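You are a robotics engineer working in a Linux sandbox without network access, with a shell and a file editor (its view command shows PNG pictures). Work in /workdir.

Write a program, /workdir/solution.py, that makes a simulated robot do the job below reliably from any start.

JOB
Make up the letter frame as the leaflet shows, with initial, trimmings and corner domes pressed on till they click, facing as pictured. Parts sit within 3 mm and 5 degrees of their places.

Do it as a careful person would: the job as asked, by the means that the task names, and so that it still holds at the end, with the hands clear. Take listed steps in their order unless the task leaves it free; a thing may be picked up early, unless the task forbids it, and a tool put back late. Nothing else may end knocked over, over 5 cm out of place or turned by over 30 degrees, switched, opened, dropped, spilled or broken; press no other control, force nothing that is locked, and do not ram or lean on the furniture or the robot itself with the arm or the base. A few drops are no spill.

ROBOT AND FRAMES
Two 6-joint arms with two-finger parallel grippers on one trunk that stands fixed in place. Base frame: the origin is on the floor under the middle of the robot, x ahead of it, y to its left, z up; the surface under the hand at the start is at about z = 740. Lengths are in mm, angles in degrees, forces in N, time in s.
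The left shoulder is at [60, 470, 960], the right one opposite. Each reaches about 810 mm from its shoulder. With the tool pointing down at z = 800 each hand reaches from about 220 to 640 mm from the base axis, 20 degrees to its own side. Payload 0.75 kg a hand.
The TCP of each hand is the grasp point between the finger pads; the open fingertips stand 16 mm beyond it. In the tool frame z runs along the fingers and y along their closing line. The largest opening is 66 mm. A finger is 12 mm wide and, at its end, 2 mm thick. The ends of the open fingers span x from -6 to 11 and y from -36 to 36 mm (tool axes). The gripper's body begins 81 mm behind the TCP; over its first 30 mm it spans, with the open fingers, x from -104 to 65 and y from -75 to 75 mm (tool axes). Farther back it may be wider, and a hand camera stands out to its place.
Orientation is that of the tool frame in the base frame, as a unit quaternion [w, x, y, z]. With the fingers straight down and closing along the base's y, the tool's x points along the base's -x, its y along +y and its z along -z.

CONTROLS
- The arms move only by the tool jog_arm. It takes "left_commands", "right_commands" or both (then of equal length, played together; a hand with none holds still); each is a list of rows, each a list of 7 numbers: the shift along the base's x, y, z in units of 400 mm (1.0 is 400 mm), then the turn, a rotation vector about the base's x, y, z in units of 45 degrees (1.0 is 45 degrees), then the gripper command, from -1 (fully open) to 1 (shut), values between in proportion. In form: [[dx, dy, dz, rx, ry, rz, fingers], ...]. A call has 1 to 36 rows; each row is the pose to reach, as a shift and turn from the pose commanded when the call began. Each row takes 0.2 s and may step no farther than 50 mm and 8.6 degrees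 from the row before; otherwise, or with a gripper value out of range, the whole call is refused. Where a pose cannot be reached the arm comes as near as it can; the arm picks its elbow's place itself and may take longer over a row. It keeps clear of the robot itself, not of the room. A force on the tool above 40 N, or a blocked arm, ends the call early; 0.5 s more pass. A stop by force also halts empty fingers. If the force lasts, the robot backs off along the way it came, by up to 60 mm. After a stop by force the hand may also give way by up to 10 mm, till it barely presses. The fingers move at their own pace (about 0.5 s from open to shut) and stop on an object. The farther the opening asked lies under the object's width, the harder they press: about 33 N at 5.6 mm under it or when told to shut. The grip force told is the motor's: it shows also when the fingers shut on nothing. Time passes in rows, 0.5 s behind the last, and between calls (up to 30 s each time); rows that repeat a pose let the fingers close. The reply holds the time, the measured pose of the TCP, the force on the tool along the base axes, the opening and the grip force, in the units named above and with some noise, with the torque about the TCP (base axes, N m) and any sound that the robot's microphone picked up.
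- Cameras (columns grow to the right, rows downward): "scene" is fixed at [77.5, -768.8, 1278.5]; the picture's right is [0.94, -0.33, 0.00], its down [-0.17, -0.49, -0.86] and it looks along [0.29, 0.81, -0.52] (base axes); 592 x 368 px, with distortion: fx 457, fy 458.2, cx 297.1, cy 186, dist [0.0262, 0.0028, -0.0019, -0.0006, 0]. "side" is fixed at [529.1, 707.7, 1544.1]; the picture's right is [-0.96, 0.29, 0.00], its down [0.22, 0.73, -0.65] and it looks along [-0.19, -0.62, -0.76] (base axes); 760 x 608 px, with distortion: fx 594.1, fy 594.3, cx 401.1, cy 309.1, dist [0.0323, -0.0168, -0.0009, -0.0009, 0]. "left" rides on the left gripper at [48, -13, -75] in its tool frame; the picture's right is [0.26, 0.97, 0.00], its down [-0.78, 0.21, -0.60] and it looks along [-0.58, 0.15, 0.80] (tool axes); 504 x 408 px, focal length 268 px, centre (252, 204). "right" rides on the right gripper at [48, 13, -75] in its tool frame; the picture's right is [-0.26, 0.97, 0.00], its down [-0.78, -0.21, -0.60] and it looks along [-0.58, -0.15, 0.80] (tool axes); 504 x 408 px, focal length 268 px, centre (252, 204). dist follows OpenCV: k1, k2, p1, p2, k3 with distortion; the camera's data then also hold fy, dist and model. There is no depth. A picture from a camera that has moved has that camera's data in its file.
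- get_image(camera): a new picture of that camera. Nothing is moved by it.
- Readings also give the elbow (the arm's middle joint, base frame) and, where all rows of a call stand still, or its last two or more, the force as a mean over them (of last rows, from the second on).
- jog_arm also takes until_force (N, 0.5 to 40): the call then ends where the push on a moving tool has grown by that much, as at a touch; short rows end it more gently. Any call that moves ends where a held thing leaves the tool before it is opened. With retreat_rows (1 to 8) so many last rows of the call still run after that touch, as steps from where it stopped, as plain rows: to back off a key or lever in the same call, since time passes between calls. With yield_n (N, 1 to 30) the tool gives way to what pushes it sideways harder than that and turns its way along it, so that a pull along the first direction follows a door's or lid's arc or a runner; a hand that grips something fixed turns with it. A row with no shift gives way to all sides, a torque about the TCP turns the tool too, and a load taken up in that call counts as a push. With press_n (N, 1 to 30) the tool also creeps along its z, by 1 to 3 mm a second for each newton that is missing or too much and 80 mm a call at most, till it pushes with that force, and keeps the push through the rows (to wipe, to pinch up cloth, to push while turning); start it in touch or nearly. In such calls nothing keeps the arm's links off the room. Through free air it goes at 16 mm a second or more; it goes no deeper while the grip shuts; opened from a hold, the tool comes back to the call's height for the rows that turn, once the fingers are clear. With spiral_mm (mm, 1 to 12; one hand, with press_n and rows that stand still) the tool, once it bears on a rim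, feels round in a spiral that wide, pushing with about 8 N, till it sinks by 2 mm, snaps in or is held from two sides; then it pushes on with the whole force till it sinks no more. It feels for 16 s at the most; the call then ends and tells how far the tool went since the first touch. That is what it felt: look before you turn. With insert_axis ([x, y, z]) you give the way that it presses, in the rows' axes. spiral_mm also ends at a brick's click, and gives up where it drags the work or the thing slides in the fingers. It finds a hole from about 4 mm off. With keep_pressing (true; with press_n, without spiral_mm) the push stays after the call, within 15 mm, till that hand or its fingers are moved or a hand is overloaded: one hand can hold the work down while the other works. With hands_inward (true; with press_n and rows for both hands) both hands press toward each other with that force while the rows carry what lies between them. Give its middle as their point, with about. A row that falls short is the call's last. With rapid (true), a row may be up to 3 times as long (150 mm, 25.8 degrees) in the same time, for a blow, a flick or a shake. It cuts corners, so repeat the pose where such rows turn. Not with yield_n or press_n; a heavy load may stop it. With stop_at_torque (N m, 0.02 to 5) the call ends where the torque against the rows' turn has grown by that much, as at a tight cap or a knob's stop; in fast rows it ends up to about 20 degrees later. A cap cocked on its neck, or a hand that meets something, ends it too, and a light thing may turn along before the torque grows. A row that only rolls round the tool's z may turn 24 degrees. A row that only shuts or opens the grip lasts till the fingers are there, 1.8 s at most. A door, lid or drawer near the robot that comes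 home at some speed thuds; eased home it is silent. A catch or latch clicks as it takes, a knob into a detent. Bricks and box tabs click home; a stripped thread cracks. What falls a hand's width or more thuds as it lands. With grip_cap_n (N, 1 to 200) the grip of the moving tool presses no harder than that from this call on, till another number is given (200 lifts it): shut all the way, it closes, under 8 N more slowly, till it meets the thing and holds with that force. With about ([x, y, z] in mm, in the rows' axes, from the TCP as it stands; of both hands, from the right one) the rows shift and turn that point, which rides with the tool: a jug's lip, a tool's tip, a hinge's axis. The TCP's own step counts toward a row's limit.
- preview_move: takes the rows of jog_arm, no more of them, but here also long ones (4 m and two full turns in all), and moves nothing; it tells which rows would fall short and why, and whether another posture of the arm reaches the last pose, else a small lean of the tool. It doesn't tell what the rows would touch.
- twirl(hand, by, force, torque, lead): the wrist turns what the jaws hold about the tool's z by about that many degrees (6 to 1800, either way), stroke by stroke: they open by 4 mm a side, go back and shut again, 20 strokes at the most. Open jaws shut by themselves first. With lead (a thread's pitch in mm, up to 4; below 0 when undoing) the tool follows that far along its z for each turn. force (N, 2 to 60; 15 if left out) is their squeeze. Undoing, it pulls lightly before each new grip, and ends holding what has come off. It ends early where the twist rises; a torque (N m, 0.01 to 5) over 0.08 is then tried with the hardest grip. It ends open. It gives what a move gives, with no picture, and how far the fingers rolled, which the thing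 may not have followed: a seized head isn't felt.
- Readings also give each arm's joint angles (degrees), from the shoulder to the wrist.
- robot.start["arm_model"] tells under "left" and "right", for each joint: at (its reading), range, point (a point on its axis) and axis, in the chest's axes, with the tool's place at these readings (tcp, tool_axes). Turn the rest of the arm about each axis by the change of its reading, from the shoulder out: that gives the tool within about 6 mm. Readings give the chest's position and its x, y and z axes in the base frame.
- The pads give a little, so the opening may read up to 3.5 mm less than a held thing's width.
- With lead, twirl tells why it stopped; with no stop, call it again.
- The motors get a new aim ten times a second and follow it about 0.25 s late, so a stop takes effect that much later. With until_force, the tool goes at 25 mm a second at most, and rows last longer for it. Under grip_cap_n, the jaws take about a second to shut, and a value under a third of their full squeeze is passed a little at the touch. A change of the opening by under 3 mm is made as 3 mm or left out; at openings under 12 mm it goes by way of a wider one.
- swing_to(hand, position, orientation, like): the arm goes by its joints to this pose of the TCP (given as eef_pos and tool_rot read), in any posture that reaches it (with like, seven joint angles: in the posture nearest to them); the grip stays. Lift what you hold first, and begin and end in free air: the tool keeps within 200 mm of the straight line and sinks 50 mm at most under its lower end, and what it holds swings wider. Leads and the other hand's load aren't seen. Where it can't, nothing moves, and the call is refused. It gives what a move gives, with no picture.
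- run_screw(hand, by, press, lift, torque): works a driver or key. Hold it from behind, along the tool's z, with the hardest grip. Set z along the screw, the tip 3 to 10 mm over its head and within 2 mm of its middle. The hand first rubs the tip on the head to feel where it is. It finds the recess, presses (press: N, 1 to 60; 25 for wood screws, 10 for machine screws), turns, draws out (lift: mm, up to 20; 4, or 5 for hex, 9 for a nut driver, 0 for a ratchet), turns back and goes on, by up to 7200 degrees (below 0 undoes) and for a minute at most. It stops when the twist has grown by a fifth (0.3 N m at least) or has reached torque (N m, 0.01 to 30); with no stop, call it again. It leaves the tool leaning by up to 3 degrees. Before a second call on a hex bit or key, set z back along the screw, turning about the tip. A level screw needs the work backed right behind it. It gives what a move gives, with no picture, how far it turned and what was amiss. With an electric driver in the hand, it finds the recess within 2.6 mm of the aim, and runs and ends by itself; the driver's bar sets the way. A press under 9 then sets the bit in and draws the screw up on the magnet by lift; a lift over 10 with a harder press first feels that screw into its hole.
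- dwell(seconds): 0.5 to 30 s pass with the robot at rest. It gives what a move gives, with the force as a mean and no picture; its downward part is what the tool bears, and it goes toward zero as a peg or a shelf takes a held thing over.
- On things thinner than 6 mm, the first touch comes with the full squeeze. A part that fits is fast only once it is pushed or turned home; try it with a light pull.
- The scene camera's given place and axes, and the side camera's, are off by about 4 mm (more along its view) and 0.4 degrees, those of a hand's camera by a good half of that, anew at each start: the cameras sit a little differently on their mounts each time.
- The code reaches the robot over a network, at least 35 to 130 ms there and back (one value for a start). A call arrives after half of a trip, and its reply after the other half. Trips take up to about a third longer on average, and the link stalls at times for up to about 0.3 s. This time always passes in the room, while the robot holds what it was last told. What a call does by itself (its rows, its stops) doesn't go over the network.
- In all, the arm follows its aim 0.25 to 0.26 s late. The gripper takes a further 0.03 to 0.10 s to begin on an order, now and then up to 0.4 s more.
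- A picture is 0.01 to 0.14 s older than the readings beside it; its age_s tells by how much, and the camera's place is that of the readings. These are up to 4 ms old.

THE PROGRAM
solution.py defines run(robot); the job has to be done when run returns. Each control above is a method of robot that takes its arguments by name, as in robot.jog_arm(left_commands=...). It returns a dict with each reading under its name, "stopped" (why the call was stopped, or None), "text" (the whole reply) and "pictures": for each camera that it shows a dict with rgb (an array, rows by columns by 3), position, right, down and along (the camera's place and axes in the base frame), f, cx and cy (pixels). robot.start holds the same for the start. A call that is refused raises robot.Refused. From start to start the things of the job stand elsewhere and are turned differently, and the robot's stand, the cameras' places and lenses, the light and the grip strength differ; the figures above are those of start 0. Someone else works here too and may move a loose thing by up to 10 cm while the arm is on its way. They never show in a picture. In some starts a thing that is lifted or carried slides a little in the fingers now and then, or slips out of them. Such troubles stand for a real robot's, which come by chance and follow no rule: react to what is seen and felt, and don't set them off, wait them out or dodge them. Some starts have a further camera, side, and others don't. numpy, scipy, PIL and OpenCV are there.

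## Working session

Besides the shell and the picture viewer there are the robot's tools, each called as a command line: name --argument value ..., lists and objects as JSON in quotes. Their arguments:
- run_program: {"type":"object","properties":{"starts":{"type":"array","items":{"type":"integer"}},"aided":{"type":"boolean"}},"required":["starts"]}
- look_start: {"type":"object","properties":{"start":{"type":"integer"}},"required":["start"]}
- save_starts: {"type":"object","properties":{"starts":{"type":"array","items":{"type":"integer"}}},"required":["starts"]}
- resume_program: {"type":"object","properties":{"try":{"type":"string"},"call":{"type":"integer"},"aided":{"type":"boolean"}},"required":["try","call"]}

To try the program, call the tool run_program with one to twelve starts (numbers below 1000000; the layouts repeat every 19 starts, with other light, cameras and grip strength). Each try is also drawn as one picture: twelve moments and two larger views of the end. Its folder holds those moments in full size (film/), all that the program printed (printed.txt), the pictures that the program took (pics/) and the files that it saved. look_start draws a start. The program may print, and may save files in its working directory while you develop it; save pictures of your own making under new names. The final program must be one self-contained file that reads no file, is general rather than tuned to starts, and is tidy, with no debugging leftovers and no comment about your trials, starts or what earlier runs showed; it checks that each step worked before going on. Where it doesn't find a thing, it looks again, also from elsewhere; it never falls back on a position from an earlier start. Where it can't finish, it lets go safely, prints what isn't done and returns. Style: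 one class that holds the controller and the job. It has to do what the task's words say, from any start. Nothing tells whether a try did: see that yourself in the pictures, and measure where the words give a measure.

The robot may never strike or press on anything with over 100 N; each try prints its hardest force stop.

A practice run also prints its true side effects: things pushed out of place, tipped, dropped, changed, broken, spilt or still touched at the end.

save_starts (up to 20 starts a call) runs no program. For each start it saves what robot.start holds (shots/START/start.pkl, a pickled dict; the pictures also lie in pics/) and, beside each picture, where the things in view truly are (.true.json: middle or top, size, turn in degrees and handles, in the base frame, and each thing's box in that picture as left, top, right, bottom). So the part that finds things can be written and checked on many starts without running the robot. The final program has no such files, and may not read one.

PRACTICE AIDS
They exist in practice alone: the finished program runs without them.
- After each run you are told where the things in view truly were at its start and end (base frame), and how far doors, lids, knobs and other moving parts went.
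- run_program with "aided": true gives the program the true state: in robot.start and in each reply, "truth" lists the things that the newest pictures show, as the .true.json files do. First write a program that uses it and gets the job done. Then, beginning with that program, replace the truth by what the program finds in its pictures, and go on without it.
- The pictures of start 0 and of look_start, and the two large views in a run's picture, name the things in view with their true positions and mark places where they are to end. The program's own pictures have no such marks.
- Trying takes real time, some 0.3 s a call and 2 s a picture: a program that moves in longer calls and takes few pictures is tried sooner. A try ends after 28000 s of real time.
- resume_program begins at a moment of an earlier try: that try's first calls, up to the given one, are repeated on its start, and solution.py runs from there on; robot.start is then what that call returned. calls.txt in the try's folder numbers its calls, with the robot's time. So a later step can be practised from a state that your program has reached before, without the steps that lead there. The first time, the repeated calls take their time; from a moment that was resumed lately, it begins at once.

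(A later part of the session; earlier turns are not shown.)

View /workdir/v.png

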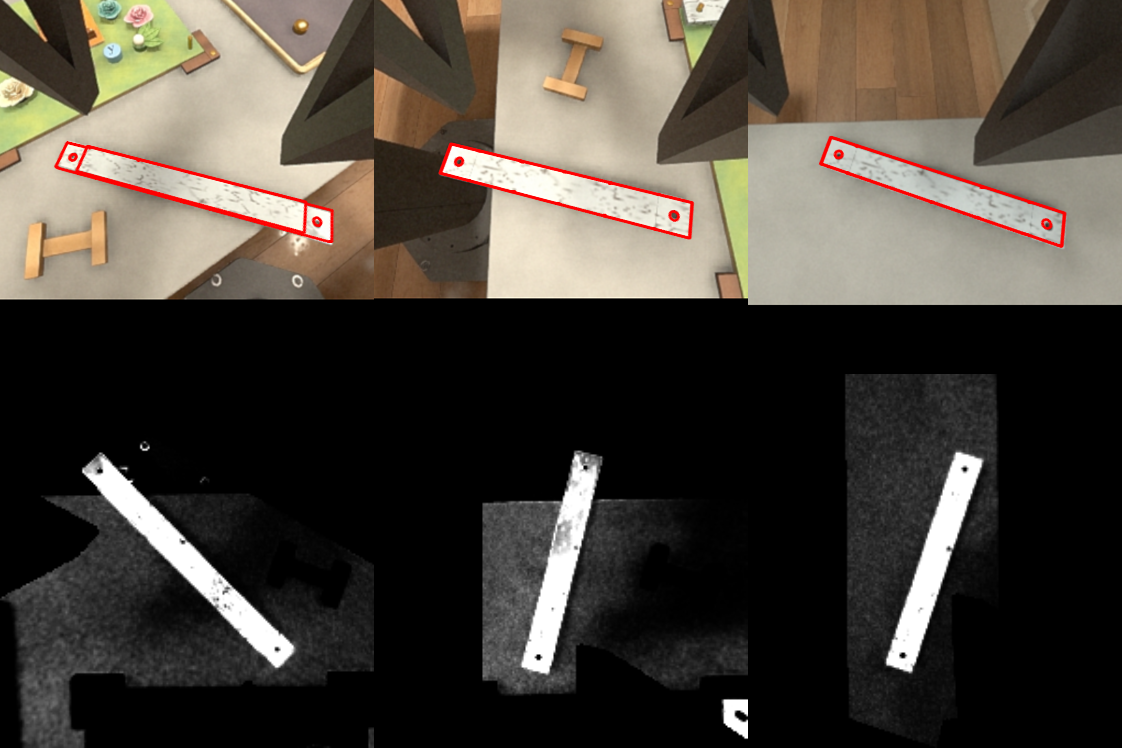

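```bash
cd /workdir/src; wc -l *.py | tail -80; cat mk.sh; cat a_head.py b_kit.py
```

```text
   199 a_head.py
   205 b_kit.py
   358 c_vision.py
   323 d_motion.py
    76 dev.py
    29 e10.py
     4 e11.py
     5 e12.py
    23 e13.py
    39 e14.py
    14 e15.py
    15 e16.py
    34 e7.py
     8 e8.py
    17 e9.py
   597 e_job.py
    95 x0.py
    55 x1.py
     4 z_run.py
  2100 total
"""Makes up the rose letter frame with two soft arms and their hand cameras.

The arms are first calibrated on the pegs of the board. Each part is then found by its colour,
measured by fitting its outline, gripped, measured again in the fingers, set on its peg and
pressed home. Lengths are in mm, angles in degrees, forces in N; poses are 4 x 4 matrices.
"""
from itertools import product
from types import SimpleNamespace as Record

import cv2
import numpy as np
from scipy.optimize import least_squares
from scipy.spatial import ConvexHull
from scipy.spatial.transform import Rotation


# ---------------------------------------------------------------- geometry

def turn(axis, degrees):
    """Pose(s) turned about the x, y or z axis (0, 1, 2)."""
    angle = np.radians(degrees)
    pose = np.broadcast_to(np.eye(4), np.shape(angle) + (4, 4)).copy()
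    i, j = (axis + 1) % 3, (axis + 2) % 3
    pose[..., i, i] = pose[..., j, j] = np.cos(angle)
    pose[..., j, i], pose[..., i, j] = np.sin(angle), -np.sin(angle)
    return pose


def shift(x=0., y=0., z=0.):
    """Pose(s) moved without a turn."""
    offset = np.stack(np.broadcast_arrays(x, y, z), -1)
    pose = np.broadcast_to(np.eye(4), offset.shape[:-1] + (4, 4)).copy()
    pose[..., :3, 3] = offset
    return pose


def screw(step):
    """Pose from a shift and a rotation vector, six numbers in all."""
    pose = shift(*step[:3])
    pose[:3, :3] = cv2.Rodrigues(np.radians(np.array(step[3:], float)))[0]
    return pose


def rotation_between(start, end):
    """Rotation vector, in the outer axes, that turns one pose into the other."""
    matrix = end[..., :3, :3] @ np.swapaxes(start[..., :3, :3], -1, -2)
    return Rotation.from_matrix(matrix).as_rotvec(degrees=True)


def moved(pose, points):
    return points @ np.swapaxes(pose[..., :3, :3], -1, -2) + pose[..., None, :3, 3]


def spot_of(pose, point):
    return pose[..., :3, :3] @ np.array(point, float) + pose[..., :3, 3]


def flat(x, y, z, yaw):
    return shift(x, y, z) @ turn(2, yaw)


def yaw_of(pose):
    return np.degrees(np.arctan2(pose[..., 1, 0], pose[..., 0, 0]))


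def slope_of(pose):
    return np.degrees(np.arccos(np.clip(pose[..., 2, 2], -1, 1)))


def wrapped(degrees, period=360):
    return (degrees + period / 2) % period - period / 2


inverse = np.linalg.inv
norm = np.linalg.norm


# ---------------------------------------------------------------- the robot

HANDS = ('left', 'right')
SIDE = {'left': 1, 'right': -1}
SHOULDER = {'left': np.array([60., 470, 960]), 'right': np.array([60., -470, 960])}
JOINT_SIGNS = {'left': np.array([-1, 1, 1, -1, 1, -1]), 'right': np.ones(6)}
ELBOW_OFFSET, LINK, WRIST_TO_TCP = 59.55, 300., 199.7
STIFFNESS = np.array([6e3, 6e3, 7e3, 2e3, 2e3, 2e3])    # N mm for each degree of lag
FULL_OPENING = 66.
JOINT_CEILING = np.array([175, 69.9, 178, 175, 126, 175])
TOUCH_GIVE = .2    # how far the fingertips seem to sink into what they touch
PINCH = np.array([4., 0., 12.])    # the spot between the pads that holds a part, in tool axes
OPEN_TIPS = np.array([[3.3, 33, 16.5], [3.3, -33, 16.5]])
CAMERA_MOUNT = {hand: shift(48, -13 * SIDE[hand], -75) @ turn(2, 90 - 15 * SIDE[hand])
                @ turn(0, -36.47) for hand in HANDS}
# Spread of an arm's unknowns: each joint's offset, sag and run-out; the camera's shift and turn.
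ERROR_SPREAD = np.repeat([3., 3., .6, 2.2, 5., .3], [6, 6, 12, 2, 1, 3])


def joint_frames(hand, joints):
    """Frames of the six joints and, last, of the tool."""
    waist = shift(*SHOULDER[hand]) @ turn(2, joints[..., 0])
    upper = waist @ turn(1, joints[..., 1])
    fore = upper @ shift(ELBOW_OFFSET, 0, LINK) @ turn(1, joints[..., 2])
    roll = fore @ shift(z=LINK) @ turn(2, joints[..., 3])
    wrist = roll @ turn(1, joints[..., 4])
    spin = wrist @ turn(2, joints[..., 5])
    return waist, upper, fore, roll, wrist, spin, spin @ shift(z=WRIST_TO_TCP)


def forward(hand, joints):
    return joint_frames(hand, joints)[-1]


def jacobian(hand, joints, point=(0, 0, 0)):
    """Shift (per radian) and turn of a tool point with each joint."""
    *frames, tool = joint_frames(hand, joints)
    tip = spot_of(tool, point)
    axes = [frame[..., :3, axis] for frame, axis in zip(frames, (2, 1, 1, 2, 1, 2))]
    return np.stack([np.concatenate([np.cross(axis, tip - frame[..., :3, 3]), axis], -1)
                     for frame, axis in zip(frames, axes)], -1)


def arm_joints(hand, wrist):
    """Waist, shoulder and elbow for a place of the wrist; a stretched arm if out of reach."""
    x, y, z = np.moveaxis(wrist - SHOULDER[hand], -1, 0)
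    upper, radius = np.hypot(LINK, ELBOW_OFFSET), np.hypot(x, y)
    span = np.clip(np.hypot(radius, z), 10, upper + LINK - 1e-3)
    line = np.arctan2(radius, z)
    shoulder = line - np.arccos((upper ** 2 + span ** 2 - LINK ** 2) / (2 * upper * span))
    shoulder = shoulder - np.arctan2(ELBOW_OFFSET, LINK)
    forearm = line + np.arccos((LINK ** 2 + span ** 2 - upper ** 2) / (2 * LINK * span))
    return np.degrees(np.stack([np.arctan2(y, x), shoulder, forearm - shoulder], -1))


def backward(hand, pose):
    arm = arm_joints(hand, pose[..., :3, 3] - WRIST_TO_TCP * pose[..., :3, 2])
    rest = turn(1, -arm[..., 1] - arm[..., 2]) @ turn(2, -arm[..., 0]) @ pose
    wrist = [np.arctan2(rest[..., 1, 2], rest[..., 0, 2]), np.radians(slope_of(rest)),
             np.arctan2(rest[..., 2, 1], -rest[..., 2, 0])]
    return np.concatenate([arm, np.degrees(np.stack(wrist, -1))], -1)


def joint_error(hand, joints, errors):
    """How far the joints truly lie from their readings."""
    offset, sag, sine, cosine = errors[:24].reshape(4, 6)
    load, angles = jacobian(hand, joints)[..., 2, :] / 1000, np.radians(joints)
    return offset + sag * load + sine * np.sin(angles) + cosine * np.cos(angles)


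def camera_mount(hand, errors):
    return CAMERA_MOUNT[hand] @ screw(errors[24:])


def camera_pose(hand, joints, errors):
    return forward(hand, joints + joint_error(hand, joints, errors)) @ camera_mount(hand, errors)


def play_of_joints(hand, joints):
    """Middle and half width of the band in which friction holds a joint off its command."""
    friction = np.zeros_like(joints) + [.17, .3, .3, .22, .22, .22]
    friction[..., 1] += .0016 * abs(jacobian(hand, joints)[..., 2, 1])
    return friction * [0, -1, 0, 0, 0, 0] - [0, .45, .25, .03, .17, .03], friction


def strain(joints):
    """Cost of a posture; over 100 it is past a joint's limit or has a straight wrist."""
    value = np.concatenate([joints[..., [1]], -joints[..., [2, 4]], abs(joints[..., 3:])], -1)
    easy, limit = np.array([[54, -40, -36, 110, 105, 140], [68.5, -17, -14, 155, 121, 167]])
    share = np.maximum(value - easy, 0) / (limit - easy)
    return (2 * share ** 2 + np.where(share < 1.09, 6 * share ** 12, 100 * share)).sum(-1)


def pointing(heading, tilt):
    """Tool pose about the pinch: fingers tilted from straight down toward a heading."""
    return turn(2, heading) @ turn(1, 180 - np.asarray(tilt, float)) @ shift(*-PINCH)


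def pinch_frame(tool):
    """Level axes at a tool's pinch: x along its heading, y along the fingers' closing line."""
    return flat(*spot_of(tool, PINCH), yaw_of(tool @ turn(2, 90)) - 90)


def tip_drop(tilt):
    """How far the lowest corner of the fingertips lies under the pinch."""
    return 4.5 * np.cos(np.radians(tilt)) + np.sin(np.radians(tilt)) * np.where(tilt > 0, 4.2, -5.6)


def finger_points(opening, side):
    """Points on one finger, from its tip up to its carriage, in tool axes."""
    depths = np.array([0, 4, 9, 15, 22, 30, 42, 57.])
    blade = [(8.2 + .255 * d - across * (9.8 + .385 * d), opening / 2 + out * (1.5 + .3 * d), 16.5 - d)
             for d, across, out in product(depths, (0, .5, 1), (0, 1))]
    carriage = list(product((-10, 31.5), opening / 2 + np.array([0, 15, 30]), (-42, -62)))
    return np.array(blade + carriage) * [1, side, 1]


def hand_points(hand, opening):
    """Points on the fingers, the gripper's body, the block on its back and the camera."""
    body = [*product((-34, 34), (-75, -38, 0, 38, 75), (-81, -111)), *product((-104, -70), (-32, 32), (-95, -140))]
    camera = [(x, y - 13 * SIDE[hand], z) for x, z in ((55, -69), (65, -83), (41, -80)) for y in (-11, 0, 11)]
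    return np.vstack([finger_points(opening, 1), finger_points(opening, -1), body, camera])


# ---------------------------------------------------------------- the kit
# Board axes: u to the right and v away from the robot, from the middle of its top face.
# A part's axes are those of the board once it faces as pictured, from the middle of its underside.

def circle(radius, z, u=0., v=0., count=24):
    angles = np.arange(count) * 2 * np.pi / count
    return np.c_[u + radius * np.cos(angles), v + radius * np.sin(angles), z + 0 * angles]


def lathe(*profile, u=0., v=0.):
    return np.vstack([circle(radius, z, u, v) for radius, z in profile])


def ball(radius, z, v=0.):
    return lathe(*[(radius * np.cos(a), z + radius * np.sin(a)) for a in np.radians(range(-60, 90, 20))], v=v)


def level_loop(corners, z):
    return np.c_[np.array(corners, float), np.full(len(corners), z)]


def prism(corners, low, high):
    return np.vstack([level_loop(corners, low), level_loop(corners, high)])


def oblong(left, right, half_width):
    return [(left, -half_width), (right, -half_width), (right, half_width), (left, half_width)]


def shape_of(solids, sheets=(), marks=(), tops=()):
    """Convex solids and thin sheets make up the silhouette; marks (loops) and tops (solids) lie on it."""
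    return Record(solids=list(solids), sheets=list(sheets), marks=list(marks), tops=list(tops), edges=None)


def rose_shape(radii, heights, bud):
    rim = circle(np.array(radii), np.array(heights), count=len(radii))
    return shape_of([lathe((7.5, 0), (7.5, 8)), lathe(*bud, u=-.5)], [rim])


def moulding_shape(length, lap):
    """A strip with a hole in each half-lapped end; lap gives the heights of those ends."""
    end = length / 2
    steps = np.linspace(22 - end, end - 22, 5)
    body = [prism(oblong(left, right, 11), 0, 12) for left, right in zip(steps, steps[1:])]
    laps = [prism(oblong(side * end, side * (end - 22), 11), *lap) for side in (1, -1)]
    top = end if lap[1] == 12 else end - 22
    holes = [circle(2.8, lap[1], side * (end - 11)) for side in (1, -1)]
    return shape_of(body + laps, marks=[level_loop(oblong(-top, top, 11), 12)] + holes)


LARGE_ROSE = rose_shape(
    [16.6, 15.8, 15.5, 16.3, 16.4, 16.3, 16.6, 16.6, 15, 12.8, 14.6, 15.2, 15.8, 16.1, 16.3, 16.1, 15.3, 13.8, 13.6, 15,
     16.5, 17.6, 18.4, 19, 18.7, 18, 16.1, 15.4, 15.7, 15.7, 15.5, 15.2, 15.1, 14.3, 14, 16.1, 17.2, 17.9, 17.9, 17.3],
    [13.4, 13.1, 11.8, 10.8, 10.9, 12.5, 14.4, 14.9, 13.9, 12.6, 12.4, 13.3, 13.8, 13.5, 12.9, 12.7, 12.5, 11.9, 11.3, 11.4,
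     11.5, 11.7, 12.5, 13.1, 13, 12.9, 12.4, 11.9, 12.8, 14.2, 15.1, 15.2, 15.2, 14.5, 12.3, 11.1, 12.6, 14.2, 14.4, 13.7],
    [(12, 17.3), (5, 21)])
MEDIUM_ROSE = rose_shape(
    [14.4, 15.7, 16.4, 16.4, 16, 15.6, 14.7, 14.8, 16, 16.2, 15.7, 14.7, 13.9, 13.3, 12.2, 12.9, 14.3, 15.3, 16.2, 17,
     17.1, 16.3, 14.9, 12.8, 13.4, 15.4, 16.9, 17.1, 16.6, 16.3, 16.1, 14.7, 13.9, 15.2, 16, 16.3, 16.4, 16.2, 15.2, 13.9],
    [11.1, 11.7, 12.5, 12.9, 12.9, 13, 12.5, 11.1, 11.1, 11.7, 11.9, 11.9, 11.9, 12.1, 11.8, 10.7, 10.6, 11.5, 12.5, 13.3,
     13.8, 13.8, 13.4, 12.6, 11.6, 11.4, 12.1, 12.9, 13.6, 14, 13.9, 13, 11.7, 11.9, 12.5, 12.6, 12.5, 12.3, 12, 11.6],
    [(9.3, 18), (3, 19.5)])
SMALL_ROSE = rose_shape(
    [12.2, 10.9, 12.4, 13.5, 13.9, 13.7, 13.5, 13.4, 13, 11.9, 10.5, 11.7, 13.2, 14.1, 14.3, 14, 13.4, 12.7, 11.9, 12.2,
     13.2, 13.7, 13.9, 13.8, 13.3, 12.4, 13.6, 14.1, 13.8, 13.9, 14.1, 14, 13.7, 12.3, 11.9, 12.9, 13.2, 13.3, 13.3, 13],
    [12.2, 11.8, 11.3, 11.3, 11.3, 11.6, 12.4, 13, 12.7, 11.7, 10.9, 11.1, 12, 12.9, 13.3, 13.6, 13.6, 13.6, 13.2, 12.4,
     12, 12.2, 12.5, 12.6, 12.4, 12, 11.5, 11.6, 11.6, 11.3, 11.4, 12, 12.4, 11.9, 11, 10.9, 11, 11.2, 11.6, 12],
    [(10, 15.5), (6, 18.5)])
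LEAF = np.array([(2, 5.1, 9.4), (5.6, 12.3, 10.3), (10.2, 15.3, 11.1), (16.7, 16.6, 11.9), (21.9, 17.1, 12.5),
                 (19.5, 10.3, 11.6), (16.5, 5.5, 11.4), (19.9, 4.5, 13.2)])
SPRIG = shape_of([lathe((7.4, 0), (7.4, 9)), ball(5.7, 12.2)],
                 [np.vstack([LEAF, (27.4, 0, 14.7), LEAF[::-1] * [1, -1, 1]])], tops=[ball(5.7, 12.2)])
WING, *PEARLS = [np.c_[loop, 9.8 + .32 * np.array(loop)[:, 0]] for loop in [
    [(3, 5.3), (5.3, 10.1), (9.7, 12.8), (13.7, 14.3), (17.3, 14.2), (19.3, 12.2), (19.3, 9.4), (17.6, 5.8), (13.7, 2.8),
     (8.4, -.4), (11.6, -3.8), (14.1, -7.4), (13.9, -10.6), (11.5, -12.2), (8, -11.4), (4.3, -9), (3.1, -6.1)],
    *[circle(1.1, 0, u, v)[:, :2] for u, v in ((12.4, 11.1), (15.8, 11.6), (16.3, 8), (10.9, -9))]]]
BUTTERFLY = shape_of([lathe((7.3, 0), (7.3, 9)), np.vstack([ball(2.3, 11.1, 12.5), ball(1.5, 11.1, -10.1)])],
                     [WING, WING * [-1, 1, 1]], [loop * [side, 1, 1] for loop in [WING] + PEARLS for side in (1, -1)])
BEAD_TOP = 11.8
BEAD = shape_of([lathe((8.7, 0), (8.8, 10.3), (7.6, BEAD_TOP))])
DOME = shape_of([lathe((8, 0), (8, 8), (7, 10.5), (4.1, 12.2), (1, 13))])
CARD = shape_of([prism(oblong(-29, 29, 42), 0, 4)], marks=[circle(2.4, 4, -15, v) for v in (22, -22)])
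K_ARM = np.array([(-7.4, 0), (-1.6, 0), (23.7, 34), (5, 34), (-7.4, 17)])
INITIAL = shape_of([prism(part, 0, 12) for part in (oblong(-23.7, -7.4, 34), K_ARM, K_ARM * [1, -1])])
LETTER_PRINTS = """
|                     |                     |    .....            |
|    .+++             |                     |    .###+.    .++.   |
|    .##+             |                     |     +##+      ++.   |
|    .##+             |     ......+++.      |     .##+      +.    |
|    .##+             |    ...    .+#++     |      ###.    .+     |
|    .##+             |    ..      +###.    |      +##+    +.     |
|    .##+             |            .###.    |      +##+   .+      |
|    .##+             |            .###.    |      .###.  +.      |
|    .##+     .+..    |            .###.    |      .###. .+       |
|    .##+     .+.     |            .###.    |       +##+ ..       |
|    .##+     ..      |      ......+###.    |       .###++        |
|    .##+    ..       |    .+++.   .###.    |       .+###.        |
|    .##+   ..        |   .##+.    .###.    |        +##+         |
|    .##+  .++        |   +##+     .###.    |        .##.         |
|    .##+..+##.       |  .###+     .###+    |         #+          |
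|    .###+..##+.      |  .###+     .###+    |         +.          |
|    .##+.  .##+      |  .###+     .###+    |        ..           |
|    .+#+    +##.     |   +###.    .###+    |        +.           |
|    .##+    .##+     |   .+##+.....+##+.   |  .    ..            |
|    .##+     +##+    |    ..++..   .....   |  +.  ..             |
|    .+#+.    +##+.   |                     |  .+++.              |
|     ....    .....   |                     |                     |
|                     |                     |                     |"""    # in cells of 0.5 mm
LETTERS = {letter: np.float32([[' .+#'.index(cell) for cell in row.split('|')[column]]
                               for row in LETTER_PRINTS.splitlines()[1:]]) for column, letter in enumerate('kay', 1)}


def kind_of(name, shape, tint, leeway, grips, **traits):
    """A sort of part. A grip is a spot (u, v), its width, its headings, its tilts and a toll.

    The tint is its colour against the board's green, within a leeway. It looks the same after a
    turn by its period, is gripped with the fingertips so far over its underside (clearance), with
    at most this squeeze, may swivel so far in that grip, and is pressed at one of its crowns. The pegs
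    that take it stand so high; it may go on to them leaning about the x axis of its hinge.
    """
    corners = np.vstack(shape.solids + shape.sheets)
    usual = dict(period=360, clearance=2., squeeze=22, swivel=3, clicks=True, peg=7, letter=None, leans=[0],
                 hinge=np.eye(4), crowns=[(0, 0, corners[:, 2].max())], size=2 * norm(corners[:, :2], axis=1).max())
    return Record(name=name, shape=shape, corners=corners, tint=np.array(tint), leeway=np.array(leeway),
                  grips=grips, **{**usual, **traits})


ALL_ROUND, TILTS = range(0, 360, 10), range(-25, 66, 5)


def round_kind(name, shape, width, tint, leeway, **traits):
    return kind_of(name, shape, tint, leeway, [((0, 0), width, ALL_ROUND, TILTS, 0)], **traits)


def moulding_kind(name, length, lap):
    grips = [((share * length, 0), 21.5, (0, 180), TILTS, 0) for share in (-.38, -.3, -.2, -.1, 0, .1, .2, .3, .38)]
    return kind_of(name, moulding_shape(length, lap), (.115, .57, .03), (.035, .045, .4), grips,
                   period=180, squeeze=30, clicks=False, peg=19 - lap[0], leans=range(-28, 29, 4),
                   hinge=shift(z=lap[0]), crowns=[(side * (length / 2 - 30), 0, 12) for side in (1, -1)])


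KINDS = {kind.name: kind for kind in [
    kind_of('card', CARD, (.615, -.335, -.15), (.08, .15, .35),
            [((0, v), 57.5, (90, 270), TILTS, 0) for v in range(-30, 31, 15)], clearance=-1., squeeze=12, clicks=False,
            peg=11, leans=range(0, 13, 4), hinge=flat(-15, 0, 0, -90), crowns=[(-15, 10, 4), (-15, -10, 4)]),
    kind_of('initial', INITIAL, (.53, .215, -.54), (.12, .1, .35), 
            [((-10.5, 0), 25.5, (90, 270), TILTS, 0), ((-8.5, 22.6), 38, (53, 233), TILTS, 3),
             ((-8.5, -22.6), 38, (127, 307), TILTS, 3)], squeeze=30, crowns=[(-15, 0, 12)]),
    moulding_kind('long moulding', 230, (0, 6)),
    moulding_kind('short moulding', 180, (6, 12)),
    kind_of('butterfly', BUTTERFLY, (.71, -.39, -.5), (.1, .25, .35),
            [((0, 1.5), 25.5, (0, 180), TILTS, 0), ((0, 1.5), 37, (90, 270), TILTS, 2),
             ((2.5, 1), 38, (130, 310), TILTS, 12), ((-2.5, 1), 38, (50, 230), TILTS, 12)], crowns=[(0, 0, 13)]),
    kind_of('leaf sprig', SPRIG, (-.075, -.105, -.31), (.05, .08, .3),
            [((-4, 0), 14, [0], range(10, 41, 5), 0), ((-4, 0), 14, [0], (0, 45), 6),
             ((10, 0), 35, (90, 270), TILTS, 15)], clearance=1., swivel=.01),
    round_kind('small rose', SMALL_ROSE, 21.5, (-.28, .445, -.67), (.15, .08, .5)),
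    round_kind('medium rose', MEDIUM_ROSE, 23.5, (.6, .575, -.6), (.17, .08, .5)),
    round_kind('large rose', LARGE_ROSE, 27, (.28, .24, -.25), (.07, .12, .4)),
    round_kind('blue bead', BEAD, 17, (-.085, .735, -.08), (.08, .08, .35), squeeze=30, swivel=.01, letter='y'),
    round_kind('white bead', BEAD, 17, (.2, .475, .22), (.06, .08, .25), squeeze=30, swivel=.01, letter='a'),
    round_kind('yellow bead', BEAD, 17, (.33, -.05, .04), (.09, .3, .2), squeeze=30, swivel=.01, letter='k'),
    round_kind('corner dome', DOME, 15, (.45, -.25, -.62), (.1, .25, .4), squeeze=30, swivel=.01, period=0,
               leans=(0, 5, 10))]}

# The leaflet's steps: each part's place (u, v, height, turn) on the board.
STEPS = [('card', 0, 18, 0, 0), ('initial', 0, 18, 4, 0),
         ('yellow bead', -30, -47, 0, 0), ('white bead', 0, -47, 0, 0), ('blue bead', 30, -47, 0, 0),
         ('large rose', 67, 43, 0, 0), ('small rose', 50, 8, 0, 0), ('medium rose', 74, -19, 0, 0),
         ('small rose', -52, -4, 0, 0), ('large rose', -67, -43, 0, 0),
         ('butterfly', -62, 40, 0, 0), ('leaf sprig', 59, -50, 0, 0),
         ('long moulding', 0, 79, 0, 0), ('long moulding', 0, -79, 0, 0),
         ('short moulding', -104, 0, 0, 90), ('short moulding', 104, 0, 0, 90),
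         *[('corner dome', u, v, 12, 0) for v in (79, -79) for u in (-104, 104)]]
TABLE_TOP, TRAY_FLOOR, BOARD_TOP, RISER_TOP = 740., 744., 748., 750.
BOARD_SIZE = (230, 180)
PEGS = np.array([(u, v, 4) for _, u, v, _, _ in STEPS[2:12]] + [(-15, 40, 5.9), (-15, -4, 5.9)])    # their middles
PINS = [(u, v) for _, u, v, _, _ in STEPS[-4:]]
TRAY = kind_of('tray', shape_of([prism(oblong(-115, 115, 125), 0, 0)]), (.245, .585, -.76), (.05, .06, .35), [],
               period=180)
TRAY_RIM = shape_of([prism(oblong(-126, 126, 136), 0, 9)])
RISER = shape_of([prism(oblong(-20, 20, 32), -10, -2)])
TABLE = shape_of([prism([(-425, -245), (600, -245), (600, 240), (-425, 240)], -48, -8)])
BOARD = shape_of([prism(oblong(-115, 115, 90), -8, 0)])
HOLDERS = shape_of([prism(np.sign(pin) * np.array(oblong(88, 134, 23)) + [0, 1.08 * pin[1]], -8, -1) for pin in PINS])
PIN_IN_HOLE = shape_of([lathe((3.2, 0), (3.2, .05)), lathe((2.5, 0), (2.5, 6), (1.5, 7))])
BACKGROUNDS = np.array([(0, 0, 0), (.165, .505, -.15), TRAY.tint])    # tints of board, table and tray
CARRY_HEIGHT = 44    # over the board; clears everything that lies on the table
MAP_CORNER, MAP_SIZE = np.array([150., -700.]), np.array([640, 1400])


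def peg_shape(u, v, height, radius=2.):
    return shape_of([lathe((radius, 0), (radius, height - radius), (.3 * radius, height), u=u, v=v)])


def joined(shapes, poses):
    return shape_of(*[[moved(pose, piece) for shape, pose in zip(shapes, poses) for piece in getattr(shape, sort)]
                      for sort in ('solids', 'sheets', 'marks', 'tops')])


NEARBY = shift([0, 1.5, -1.5, 0, 0], [0, 0, 0, 1.5, -1.5])    # where a fit is started from
# Offsets, along and across the hand's heading, at which a hole is felt for.
SEARCH = [(0, 0), (1.7, 0), (-1.7, 0), (.5, 1.7), (.5, -1.7), (3.4, 0), (-3.4, 0)]cat: mk.sh: No such file or directory
```

```bash
cd /workdir; cat mk.sh; cat src/c_vision.py
```

```text
#!/bin/bash
# mk.sh [experiment]: builds solution.py
cd /workdir/src
if [ -z "$1" ]; then cat a_head.py b_kit.py c_vision.py d_motion.py e_job.py z_run.py > ../solution.py
else cat a_head.py b_kit.py c_vision.py d_motion.py $(ls e_job.py 2>/dev/null) dev.py $1 > ../solution.py; fi
cat a_head.py b_kit.py c_vision.py d_motion.py $(ls e_job.py 2>/dev/null) > ../lib.py

# ---------------------------------------------------------------- pictures

def make_view(picture, pose=None, mount=None, opening=None):
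    """A picture with its camera; for a hand camera, also where the fingers hide the scene."""
    if pose is None:
        pose = shift(*picture['position'])
        pose[:3, :3] = np.array([picture[axis] for axis in ('right', 'down', 'along')]).T
    light = cv2.GaussianBlur(np.float32(picture['rgb'] / 255) ** 2.2, (0, 0), .6)
    view = Record(light=light, image=255 * light ** (1 / 2.2), pose=pose, focal=picture['f'],
                  centre=np.array([picture['cx'], picture['cy']]) - .5,
                  clear=np.zeros(light.shape[:2], np.uint8))
    view.clear[2:-2, 2:-2] = 1
    if mount is not None:
        mounted = Record(**{**vars(view), 'pose': mount})
        for side in (1, -1):
            points = finger_points(opening, side)
            for piece in (points[:-12], points[-18:]):
                hull = cv2.convexHull(np.int32(project(mounted, piece).round()))
                cv2.fillConvexPoly(view.clear, hull, 0)
                cv2.polylines(view.clear, [hull], True, 0, 5)
    return view


def project(view, points):
    local = (points - view.pose[..., None, :3, 3]) @ view.pose[..., :3, :3]
    return local[..., :2] / np.maximum(local[..., 2:], 2) * view.focal + view.centre


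def on_plane(view, pixels, height):
    rays = np.c_[(pixels - view.centre) / view.focal, np.ones(len(pixels))] @ view.pose[:3, :3].T
    return view.pose[:3, 3] + rays * (height - view.pose[2, 3]) / np.minimum(rays[:, 2:], -1e-3)


def sample(image, pixels):
    pixels = np.float32(pixels)
    if pixels.size == 0:
        return np.zeros(pixels.shape[:-1] + image.shape[2:], image.dtype)
    values = cv2.remap(image, pixels[None] if pixels.ndim == 2 else pixels, None, cv2.INTER_LINEAR)
    return values[0] if pixels.ndim == 2 else values


def overhead(view, corner, cells, pitch):
    """The picture laid on a level plane, rows along x and columns along y, and what shows of it."""
    grid = np.moveaxis(np.mgrid[:cells[0], :cells[1], :1][..., 0], 0, -1) * pitch + corner
    pixels = project(view, grid)
    return sample(view.image, pixels), sample(view.clear, pixels) > 0


def greenness(image):
    """Hardly changed by shade, or by warm or cool light."""
    return np.log(image + 4) @ [-1, 2, -1]


def board_in(view):
    """Pose of the green patch that is most like the board in size, and how far off that size is."""
    corner, pitch = np.array([200, -450, BOARD_TOP]), 3.
    image, shown = overhead(view, corner, (200, 300), pitch)
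    green = cv2.morphologyEx(np.uint8((greenness(image) > .4) & shown), cv2.MORPH_OPEN, np.ones((3, 3)))
    best = (np.inf, None)
    for outline in cv2.findContours(green, cv2.RETR_EXTERNAL, cv2.CHAIN_APPROX_NONE)[0]:
        middle, size, angle = cv2.minAreaRect(outline[:, 0, ::-1].astype(np.float32))
        misfit = abs(np.sort(size)[::-1] * pitch / BOARD_SIZE - 1).sum()
        misfit += abs(cv2.contourArea(outline) * pitch ** 2 / np.prod(BOARD_SIZE) - 1)
        if misfit < best[0]:
            x, y = corner[:2] + np.array(middle) * pitch
            best = (misfit, flat(x, y, BOARD_TOP, wrapped(angle, 90) - 90))
    return best


def peg_spots(view):
    """Middles of the small wooden spots that lie wholly on green."""
    red = np.log((view.image[..., 0] + 4) / (view.image[..., 1] + 4))
    around = (cv2.medianBlur(np.uint8(np.clip(128 + 200 * red, 0, 255)), 31) - 128.) / 200
    green = greenness(view.image) > .35
    count, labels, boxes, _ = cv2.connectedComponentsWithStats(np.uint8(red - around > .17))
    spots = []
    for label, (x, y, width, height, area) in enumerate(boxes):
        box = np.s_[y - 3:y + height + 3, x - 3:x + width + 3]
        if not (10 < area < 500 and area > .4 * width * height and min(x, y) >= 3
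                and view.clear[box].all()):
            continue
        spot = np.uint8(labels[box] == label)
        near, inner, outer = (cv2.dilate(spot, np.ones((size, size))) for size in (3, 5, 7))
        ring = outer > inner
        low, high = np.median(red[box][ring]), np.percentile(red[box][spot > 0], 70)
        if green[box][ring].mean() > .95 and red[box][ring].max() < low + .6 * (high - low):
            weight = np.clip(((red[box] - low) / (high - low) - .2) / .6, 0, 1) * near
            spots.append((np.mgrid[box] * weight).sum((1, 2))[::-1] / weight.sum())
    return np.array(spots).reshape(-1, 2)


def match_pegs(view, board, doubt):
    """Pairs the spots with the pegs by their pattern; gives peg numbers and pixels."""
    pixels = peg_spots(view)
    seen = on_plane(view, pixels, board[2, 3] + 4)[:, :2] @ [1, 1j]
    known = moved(board, PEGS)[:, :2] @ [1, 1j]
    pairs = np.argwhere(abs(seen[:, None] - known) < doubt)
    best, numbers, good = 0, np.zeros(len(seen), int), np.zeros(len(seen), bool)
    for (i, a), (j, b) in product(pairs, pairs):
        scale = (known[a] - known[b]) / (seen[i] - seen[j]) if i < j else 0
        if abs(scale - 1) < .3:
            gaps = abs((known[a] + scale * (seen - seen[i]))[:, None] - known)
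            score = np.maximum(0, 1 - gaps.min(1) / 8).sum()
            if score > best:
                best, numbers, good = score, gaps.argmin(1), gaps.min(1) < 8
    return numbers[good], pixels[good]



def outlines(view, shape, pose):
    """Closed loops of model points that together bound a shape's silhouette."""
    hulls = [cv2.convexHull(np.float32(project(view, moved(pose, solid))), returnPoints=False)[:, 0]
             for solid in shape.solids]
    return [solid[hull] for solid, hull in zip(shape.solids, hulls)] + shape.sheets


def silhouette(view, shape, pose):
    mask = np.zeros_like(view.clear)
    for loop in outlines(view, shape, pose):
        cv2.fillPoly(mask, [np.int32(16 * project(view, moved(pose, loop)))], 1, shift=4)
    return mask


def contour(view, shape, pose):
    """Model points where the picture should have an edge, and the edges' normals there."""
    if shape.edges is not None:
        shown = sample(view.clear, project(view, moved(pose, shape.edges[:, :3]))) > 0
        return np.hsplit(shape.edges[shown], [3])
    mask, bounds, result = silhouette(view, shape, pose), outlines(view, shape, pose), []
    for number, loop in enumerate(bounds + shape.marks + outlines(view, shape_of(shape.tops), pose)):
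        loop = np.vstack([loop, loop[0]])
        way = np.r_[0, np.cumsum(norm(np.diff(loop, axis=0), axis=1))]
        stations = np.linspace(0, way[-1], int(way[-1]) + 2)
        points = np.stack([np.interp(stations, way, column) for column in loop.T], -1)
        tangents = np.diff(project(view, moved(pose, points)), axis=0)
        normals = tangents[:, ::-1] * [1, -1] / (norm(tangents, axis=1, keepdims=True) + 1e-9)
        points = np.stack([np.interp(stations[1:] - stations[1] / 2, way, column) for column in loop.T], -1)
        pixels = project(view, moved(pose, points))
        inner = sample(mask, pixels + 1.8 * normals) & sample(mask, pixels - 1.8 * normals)
        shown = (sample(view.clear, pixels) > 0) & ((inner == 0) | (number >= len(bounds)))
        result.append(np.c_[points, normals][shown])
    return np.hsplit(np.vstack(result), [3])


def colour_change(ratios):
    """Size of a relative change, in which hue counts for more than shade."""
    shade = ratios.mean(-1)
    return np.hypot(shade, 3 * norm(ratios - shade[..., None], axis=-1))


def edges_across(view, pixels, normals, reach):
    """Places and weights of the changes of colour along the normals through some pixels."""
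    offsets = np.arange(-reach - 1, reach + 1.1, .5)
    line = pixels[:, None] + normals[:, None] * offsets[:, None]
    beside = .8 * normals[:, None, ::-1] * [1, -1]
    profile = sample(view.light, line + beside) + sample(view.light, line - beside)
    change = profile[:, 2:] - profile[:, :-2]
    strength = colour_change(change / (profile.mean(1, keepdims=True) + .01))
    contrast = colour_change(change / (profile[:, 2:] + profile[:, :-2] + .02))
    before, here, after = strength[:, :-2], strength[:, 1:-1], strength[:, 2:]
    peak = (here >= before) & (here > after) & (sample(view.clear, line)[:, 2:-2] > 0)
    places = offsets[2:-2] + peak * .25 * (after - before) / (2 * here - before - after + 1e-9)
    return places, peak * (contrast ** 2 / (contrast ** 2 + .1 ** 2))[:, 1:-1]


def traced(view, shape, pose):
    """The shape with the very edges that a picture shows on it, to follow it by in later pictures."""
    shades = np.log(view.image + 10)
    slopes = np.stack([cv2.Sobel(shades, -1, 1, 0), cv2.Sobel(shades, -1, 0, 1)], -1)
    slopes = np.take_along_axis(slopes, norm(slopes, axis=-1).argmax(-1)[..., None, None], 2)[:, :, 0]
    edges = cv2.Canny(*np.int16(100 * np.moveaxis(slopes, -1, 0)), 20, 35, L2gradient=True)
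    rows, columns = np.nonzero(edges * view.clear * cv2.dilate(silhouette(view, shape, pose), np.ones((5, 5))))
    normals = slopes[rows, columns] / norm(slopes[rows, columns], axis=1, keepdims=True)
    pixels = np.c_[columns, rows]
    places, weights = edges_across(view, pixels, normals, 2)
    weights = weights * (abs(places) < 1)
    pixels = pixels + normals * ((places * weights).sum(1) / (weights.sum(1) + 1e-6))[:, None]
    camera = inverse(pose) @ view.pose
    rays = np.c_[(pixels - view.centre) / view.focal, np.ones(len(pixels))] @ camera[:3, :3].T
    depths = []
    for piece in shape.solids + shape.sheets:
        planes = ConvexHull(np.vstack([piece, piece - [0, 0, .5]])).equations
        rates = rays @ planes[:, :3].T
        crossings = -(planes @ camera[:, 3]) / (rates + 1e-9)
        entry, leaving = np.where(rates < 0, crossings, 0).max(1), np.where(rates > 0, crossings, 1e4).min(1)
        depths.append(np.minimum(entry, (entry + leaving) / 2) + 1e4 * np.maximum(np.ceil(entry - leaving), 0))
    points = camera[:3, 3] + rays * (np.min(depths, 0) % 1e4)[:, None]
    return Record(**{**vars(shape), 'edges': np.c_[points, normals][weights.sum(1) > .5]})


def fit_outline(views, shape, pose, spread, frame=None, blurs=(4, 3, 2, 1.3, .9, .7)):
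    """Moves a shape onto the edges in some pictures; gives its pose and the share of its outline found.

    The spread tells how far it may shift and turn along the axes of a frame, or along its own.
    """
    frame = pose if frame is None else frame
    relative, step, spread = inverse(frame) @ pose, np.zeros(6), np.array(spread, float)
    for blur in blurs:
        poses, found = np.array([frame @ screw(step + probe) @ relative for probe in .1 * np.eye(7, 6, -1)]), []
        for view in views:
            points, normals = contour(view, shape, poses[0])
            if len(points) < 12:
                return pose, 0.
            pixels = project(view, moved(poses, points))
            found.append((((pixels[1:] - pixels[0]) * normals).sum(-1).T / .1 * spread,
                          *edges_across(view, pixels[0], normals, np.ceil(2.5 * blur))))
        rates, places, weights = map(np.vstack, zip(*found))
        change = np.zeros(6)
        for _ in range(3):
            likely = weights * np.exp(-.5 * ((places - (rates @ change)[:, None]) / blur) ** 2)
            trust = 3 / (1 + len(rates) / 100) / (likely.sum(1) + .15)
            change = np.linalg.solve(rates.T * (trust * likely.sum(1)) @ rates + np.eye(6),
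                                     rates.T @ (trust * (likely * places).sum(1)) - step / spread)
        step = step + change * spread
    return frame @ screw(step) @ relative, likely.max(1).mean()


def fingertips_in(views, mount):
    """Pixels of both open fingertips, from pictures in which only the dark fingers stay the same."""
    still = np.percentile([view.light[..., 1] for view in views], 80, 0)
    mounted, pixels = Record(**{**vars(views[0]), 'pose': mount}), []
    for side, tip in zip((1, -1), OPEN_TIPS):
        blade = shape_of([finger_points(FULL_OPENING, side)[:-12]])
        guess = project(mounted, tip[None])[0]
        mounted.clear = cv2.circle(np.zeros_like(mounted.clear), np.int32(guess), 30, 1, -1)
        bright = np.median(still[mounted.clear > silhouette(mounted, blade, np.eye(4))])
        mounted.light = np.float32(np.clip(still / bright, .3, .75))[..., None].repeat(3, -1)
        pose, score = fit_outline([mounted], blade, np.eye(4), [9, 9, .01, .01, .01, .01], shift(*tip),
                                  (6, 4, 3, 2, 2, 1.3, .9, .7))
        pixels.append(project(mounted, moved(pose, tip[None]))[0] if score > .5 else guess)
    return np.array(pixels)


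def tints_of(image, green):
    """Red and blue against green, and brightness, each set against the board's colour."""
    return (np.log(image + 4) - np.log(green + 4)) @ np.array([[1, 0, 0], [-1, -1, 1], [0, 1, 0]])


def balanced(tints, shown):
    """Takes out a picture's own exposure and cast, going by the board, table and tray in it."""
    gaps = (tints[shown][::7, None] - BACKGROUNDS).reshape(-1, 3)
    gaps = gaps[norm(gaps * [1, 1, .12], axis=1) < .07]
    return tints - np.median(gaps, 0) if len(gaps) > 50 else tints


def likeness(tints, kind):
    return np.exp(-.5 * (((tints - kind.tint) / kind.leeway) ** 2).sum(-1))


def mosaic(views, corner, cells, pitch):
    """Tints of the table from above, each cell from the view that shows it best."""
    best, tints = np.zeros(cells), np.full((*cells, 3), 9.)
    grid = np.moveaxis(np.mgrid[:cells[0], :cells[1]], 0, -1) * pitch + corner
    for view in views:
        image, shown = overhead(view, np.r_[corner, BOARD_TOP + 6], cells, pitch)
        height = view.pose[2, 3] - BOARD_TOP
        quality = shown * height / (height ** 2 + ((grid - view.pose[:2, 3]) ** 2).sum(-1))
        tints[quality > best] = balanced(tints_of(image, view.green), shown)[quality > best]
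        best = np.maximum(best, quality)
    return Record(tints=tints, corner=corner, pitch=pitch, grid=grid, free=np.zeros(cells, np.float32))


def paint(chart, corner, pitch, shape, pose, value=None):
    """Draws a shape from above on a chart of the table, with a value or else with its height."""
    pieces = [moved(pose, piece) for piece in shape.solids + shape.sheets]
    for number in np.argsort([piece[:, 2].max() for piece in pieces]):
        cells = np.int32(16 * (pieces[number][:, 1::-1] - corner[::-1]) / pitch)
        outline = cv2.convexHull(cells) if number < len(shape.solids) else cells
        cv2.fillPoly(chart, [outline], pieces[number][:, 2].max() if value is None else value, shift=4)


def best_match(chart, kind, prior=1.):
    """Where a patch of a kind's colour and outline stands out most: its score, x, y and yaw."""
    like = np.float32(np.minimum(1.4 * likeness(chart.tints, kind), 1)) * chart.free
    half, best = int((kind.size / 2 + 12) / chart.pitch), (-1, 0, 0, 0)
    all_round = kind.grips and kind.grips[0][2] is ALL_ROUND
    for yaw in [0] if all_round else np.arange(0, kind.period, min(20, 600 / kind.size)):
        inside = np.zeros((2 * half + 1,) * 2, np.uint8)
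        paint(inside, np.full(2, -half * chart.pitch), chart.pitch, kind.shape, turn(2, yaw), 1)
        distance = cv2.distanceTransform(1 - inside, cv2.DIST_L2, 3) * chart.pitch
        ring = (distance > 3) & (distance < 10)
        scores = cv2.filter2D(like, -1, inside / inside.sum() - ring / ring.sum(), borderType=cv2.BORDER_CONSTANT)
        scores = scores * prior
        cell = np.unravel_index(scores.argmax(), scores.shape)
        best = max(best, (scores[cell], *(chart.corner + chart.pitch * np.array(cell)), yaw))
    return best


def strike_out(chart, part):
    """Takes a known part off a chart; of a large one only its own colour, since others may lie on it."""
    taken = np.zeros_like(chart.free)
    paint(taken, chart.corner, chart.pitch, part.kind.shape, part.pose, 1)
    if part.done and part.kind.size > 60:
        taken *= cv2.morphologyEx(np.float32(likeness(chart.tints, part.kind) > .1), cv2.MORPH_OPEN, np.ones((3, 3)))
        chart.free *= 1 - cv2.dilate(taken, np.ones((3, 3)))
    else:
        chart.free *= 1 - cv2.dilate(taken, np.ones((5, 5)))


def read_letter(view, kind, pose):
    """Shifts and turns a bead's pose so that it lies under its letter; also gives a score up to 1."""
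    rows, columns = np.mgrid[-44:45, -44:45] / 4
    face = np.stack([columns, -rows, np.full_like(rows, BEAD_TOP)], -1)
    shades = np.log(sample(view.image, project(view, moved(pose, face))).sum(-1) + 10)
    ink = cv2.morphologyEx(shades, cv2.MORPH_BLACKHAT, cv2.getStructuringElement(cv2.MORPH_ELLIPSE, (13, 13)))
    best = (-1, 0, 0, 0)
    for yaw in range(360):
        warp = cv2.getRotationMatrix2D((10, 11), yaw, 2) + [[0, 0, 16], [0, 0, 15]]
        template = cv2.warpAffine(LETTERS[kind.letter], warp, (53, 53))
        _, match, _, (column, row) = cv2.minMaxLoc(cv2.matchTemplate(ink, template, cv2.TM_CCOEFF_NORMED))
        best = max(best, (match, (column - 18) / 4, (18 - row) / 4, yaw))
    match, u, v, yaw = best
    return pose @ flat(u, v, 0, yaw), 3 * match - 2


def best_fit(views, shape, starts, *arguments):
    return max((fit_outline(views, shape, start, *arguments) for start in starts), key=lambda fit: fit[1])


def locate(view, kind, pose, leeway):
    """Sharpens where a level part lies, by its letter or its outline; also gives a score up to 1."""
    if kind.letter:
        return read_letter(view, kind, pose)
    return best_fit([view], kind.shape, NEARBY @ pose, [leeway, leeway, .01, .01, .01, 4 if kind.period else .01])


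def follow(view, shape, pose, spread, frame):
    """Finds a traced shape again after it may have slid or turned; also gives a score up to 1."""
    moves = [step * axis for axis in np.diag(spread) if axis.max() > 1 for step in (-3, -2, -1, 1, 2, 3)]
    starts = [frame @ screw(move) @ inverse(frame) @ pose for move in [np.zeros(6)] + moves]
    return best_fit([view], shape, starts, spread, frame, (2, 1.3, .9, .7))


def measure(view, kind, pose):
    """Fits a level part whose place is known roughly and whose facing may be unknown."""
    yaws = range(0, 360, 18 if kind.size < 150 and kind.period and not kind.letter else 360)

    def fitted(start):
        found, score = fit_outline([view], kind.shape, start, [5, 5, 1, .3, .3, 12])
        return flat(*found[:2, 3], start[2, 3], yaw_of(found)), score

    fits = sorted((fitted(pose @ turn(2, yaw)) for yaw in yaws), key=lambda fit: -fit[1])
    fits += [fitted(start) for found, _ in fits[:3] for start in shift([3, -3, 0, 0], [0, 0, 3, -3]) @ found]
    pose, score = max(fits, key=lambda fit: fit[1])
    return read_letter(view, kind, pose) if kind.letter else (pose, score)


def measure_askew(views, kind, pose):
    """Fits a part that may lie at any slope to several pictures, starting from its best level pose."""
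    middle = shift(z=kind.corners[:, 2].max() / 2)
    slopes = (20, 40, 65, 90, 125, 180) if kind.size < 60 else (6, 14)
    tips = [np.eye(4)] + [turn(2, way) @ turn(0, slope) @ turn(2, -way) for slope in slopes for way in range(0, 360, 45)]
    starts = [shift(z=lift) @ pose @ middle @ tip @ inverse(middle) for tip in tips for lift in (0, 7)]
    spread = [5, 5, 5] + [min(15, 500 / kind.size)] * 3
    rough = sorted((fit_outline(views, kind.shape, start, spread, start @ middle, (4, 3, 2)) for start in starts),
                   key=lambda fit: -fit[1])
    return best_fit(views, kind.shape, [found for found, _ in rough[:8]], spread)
```

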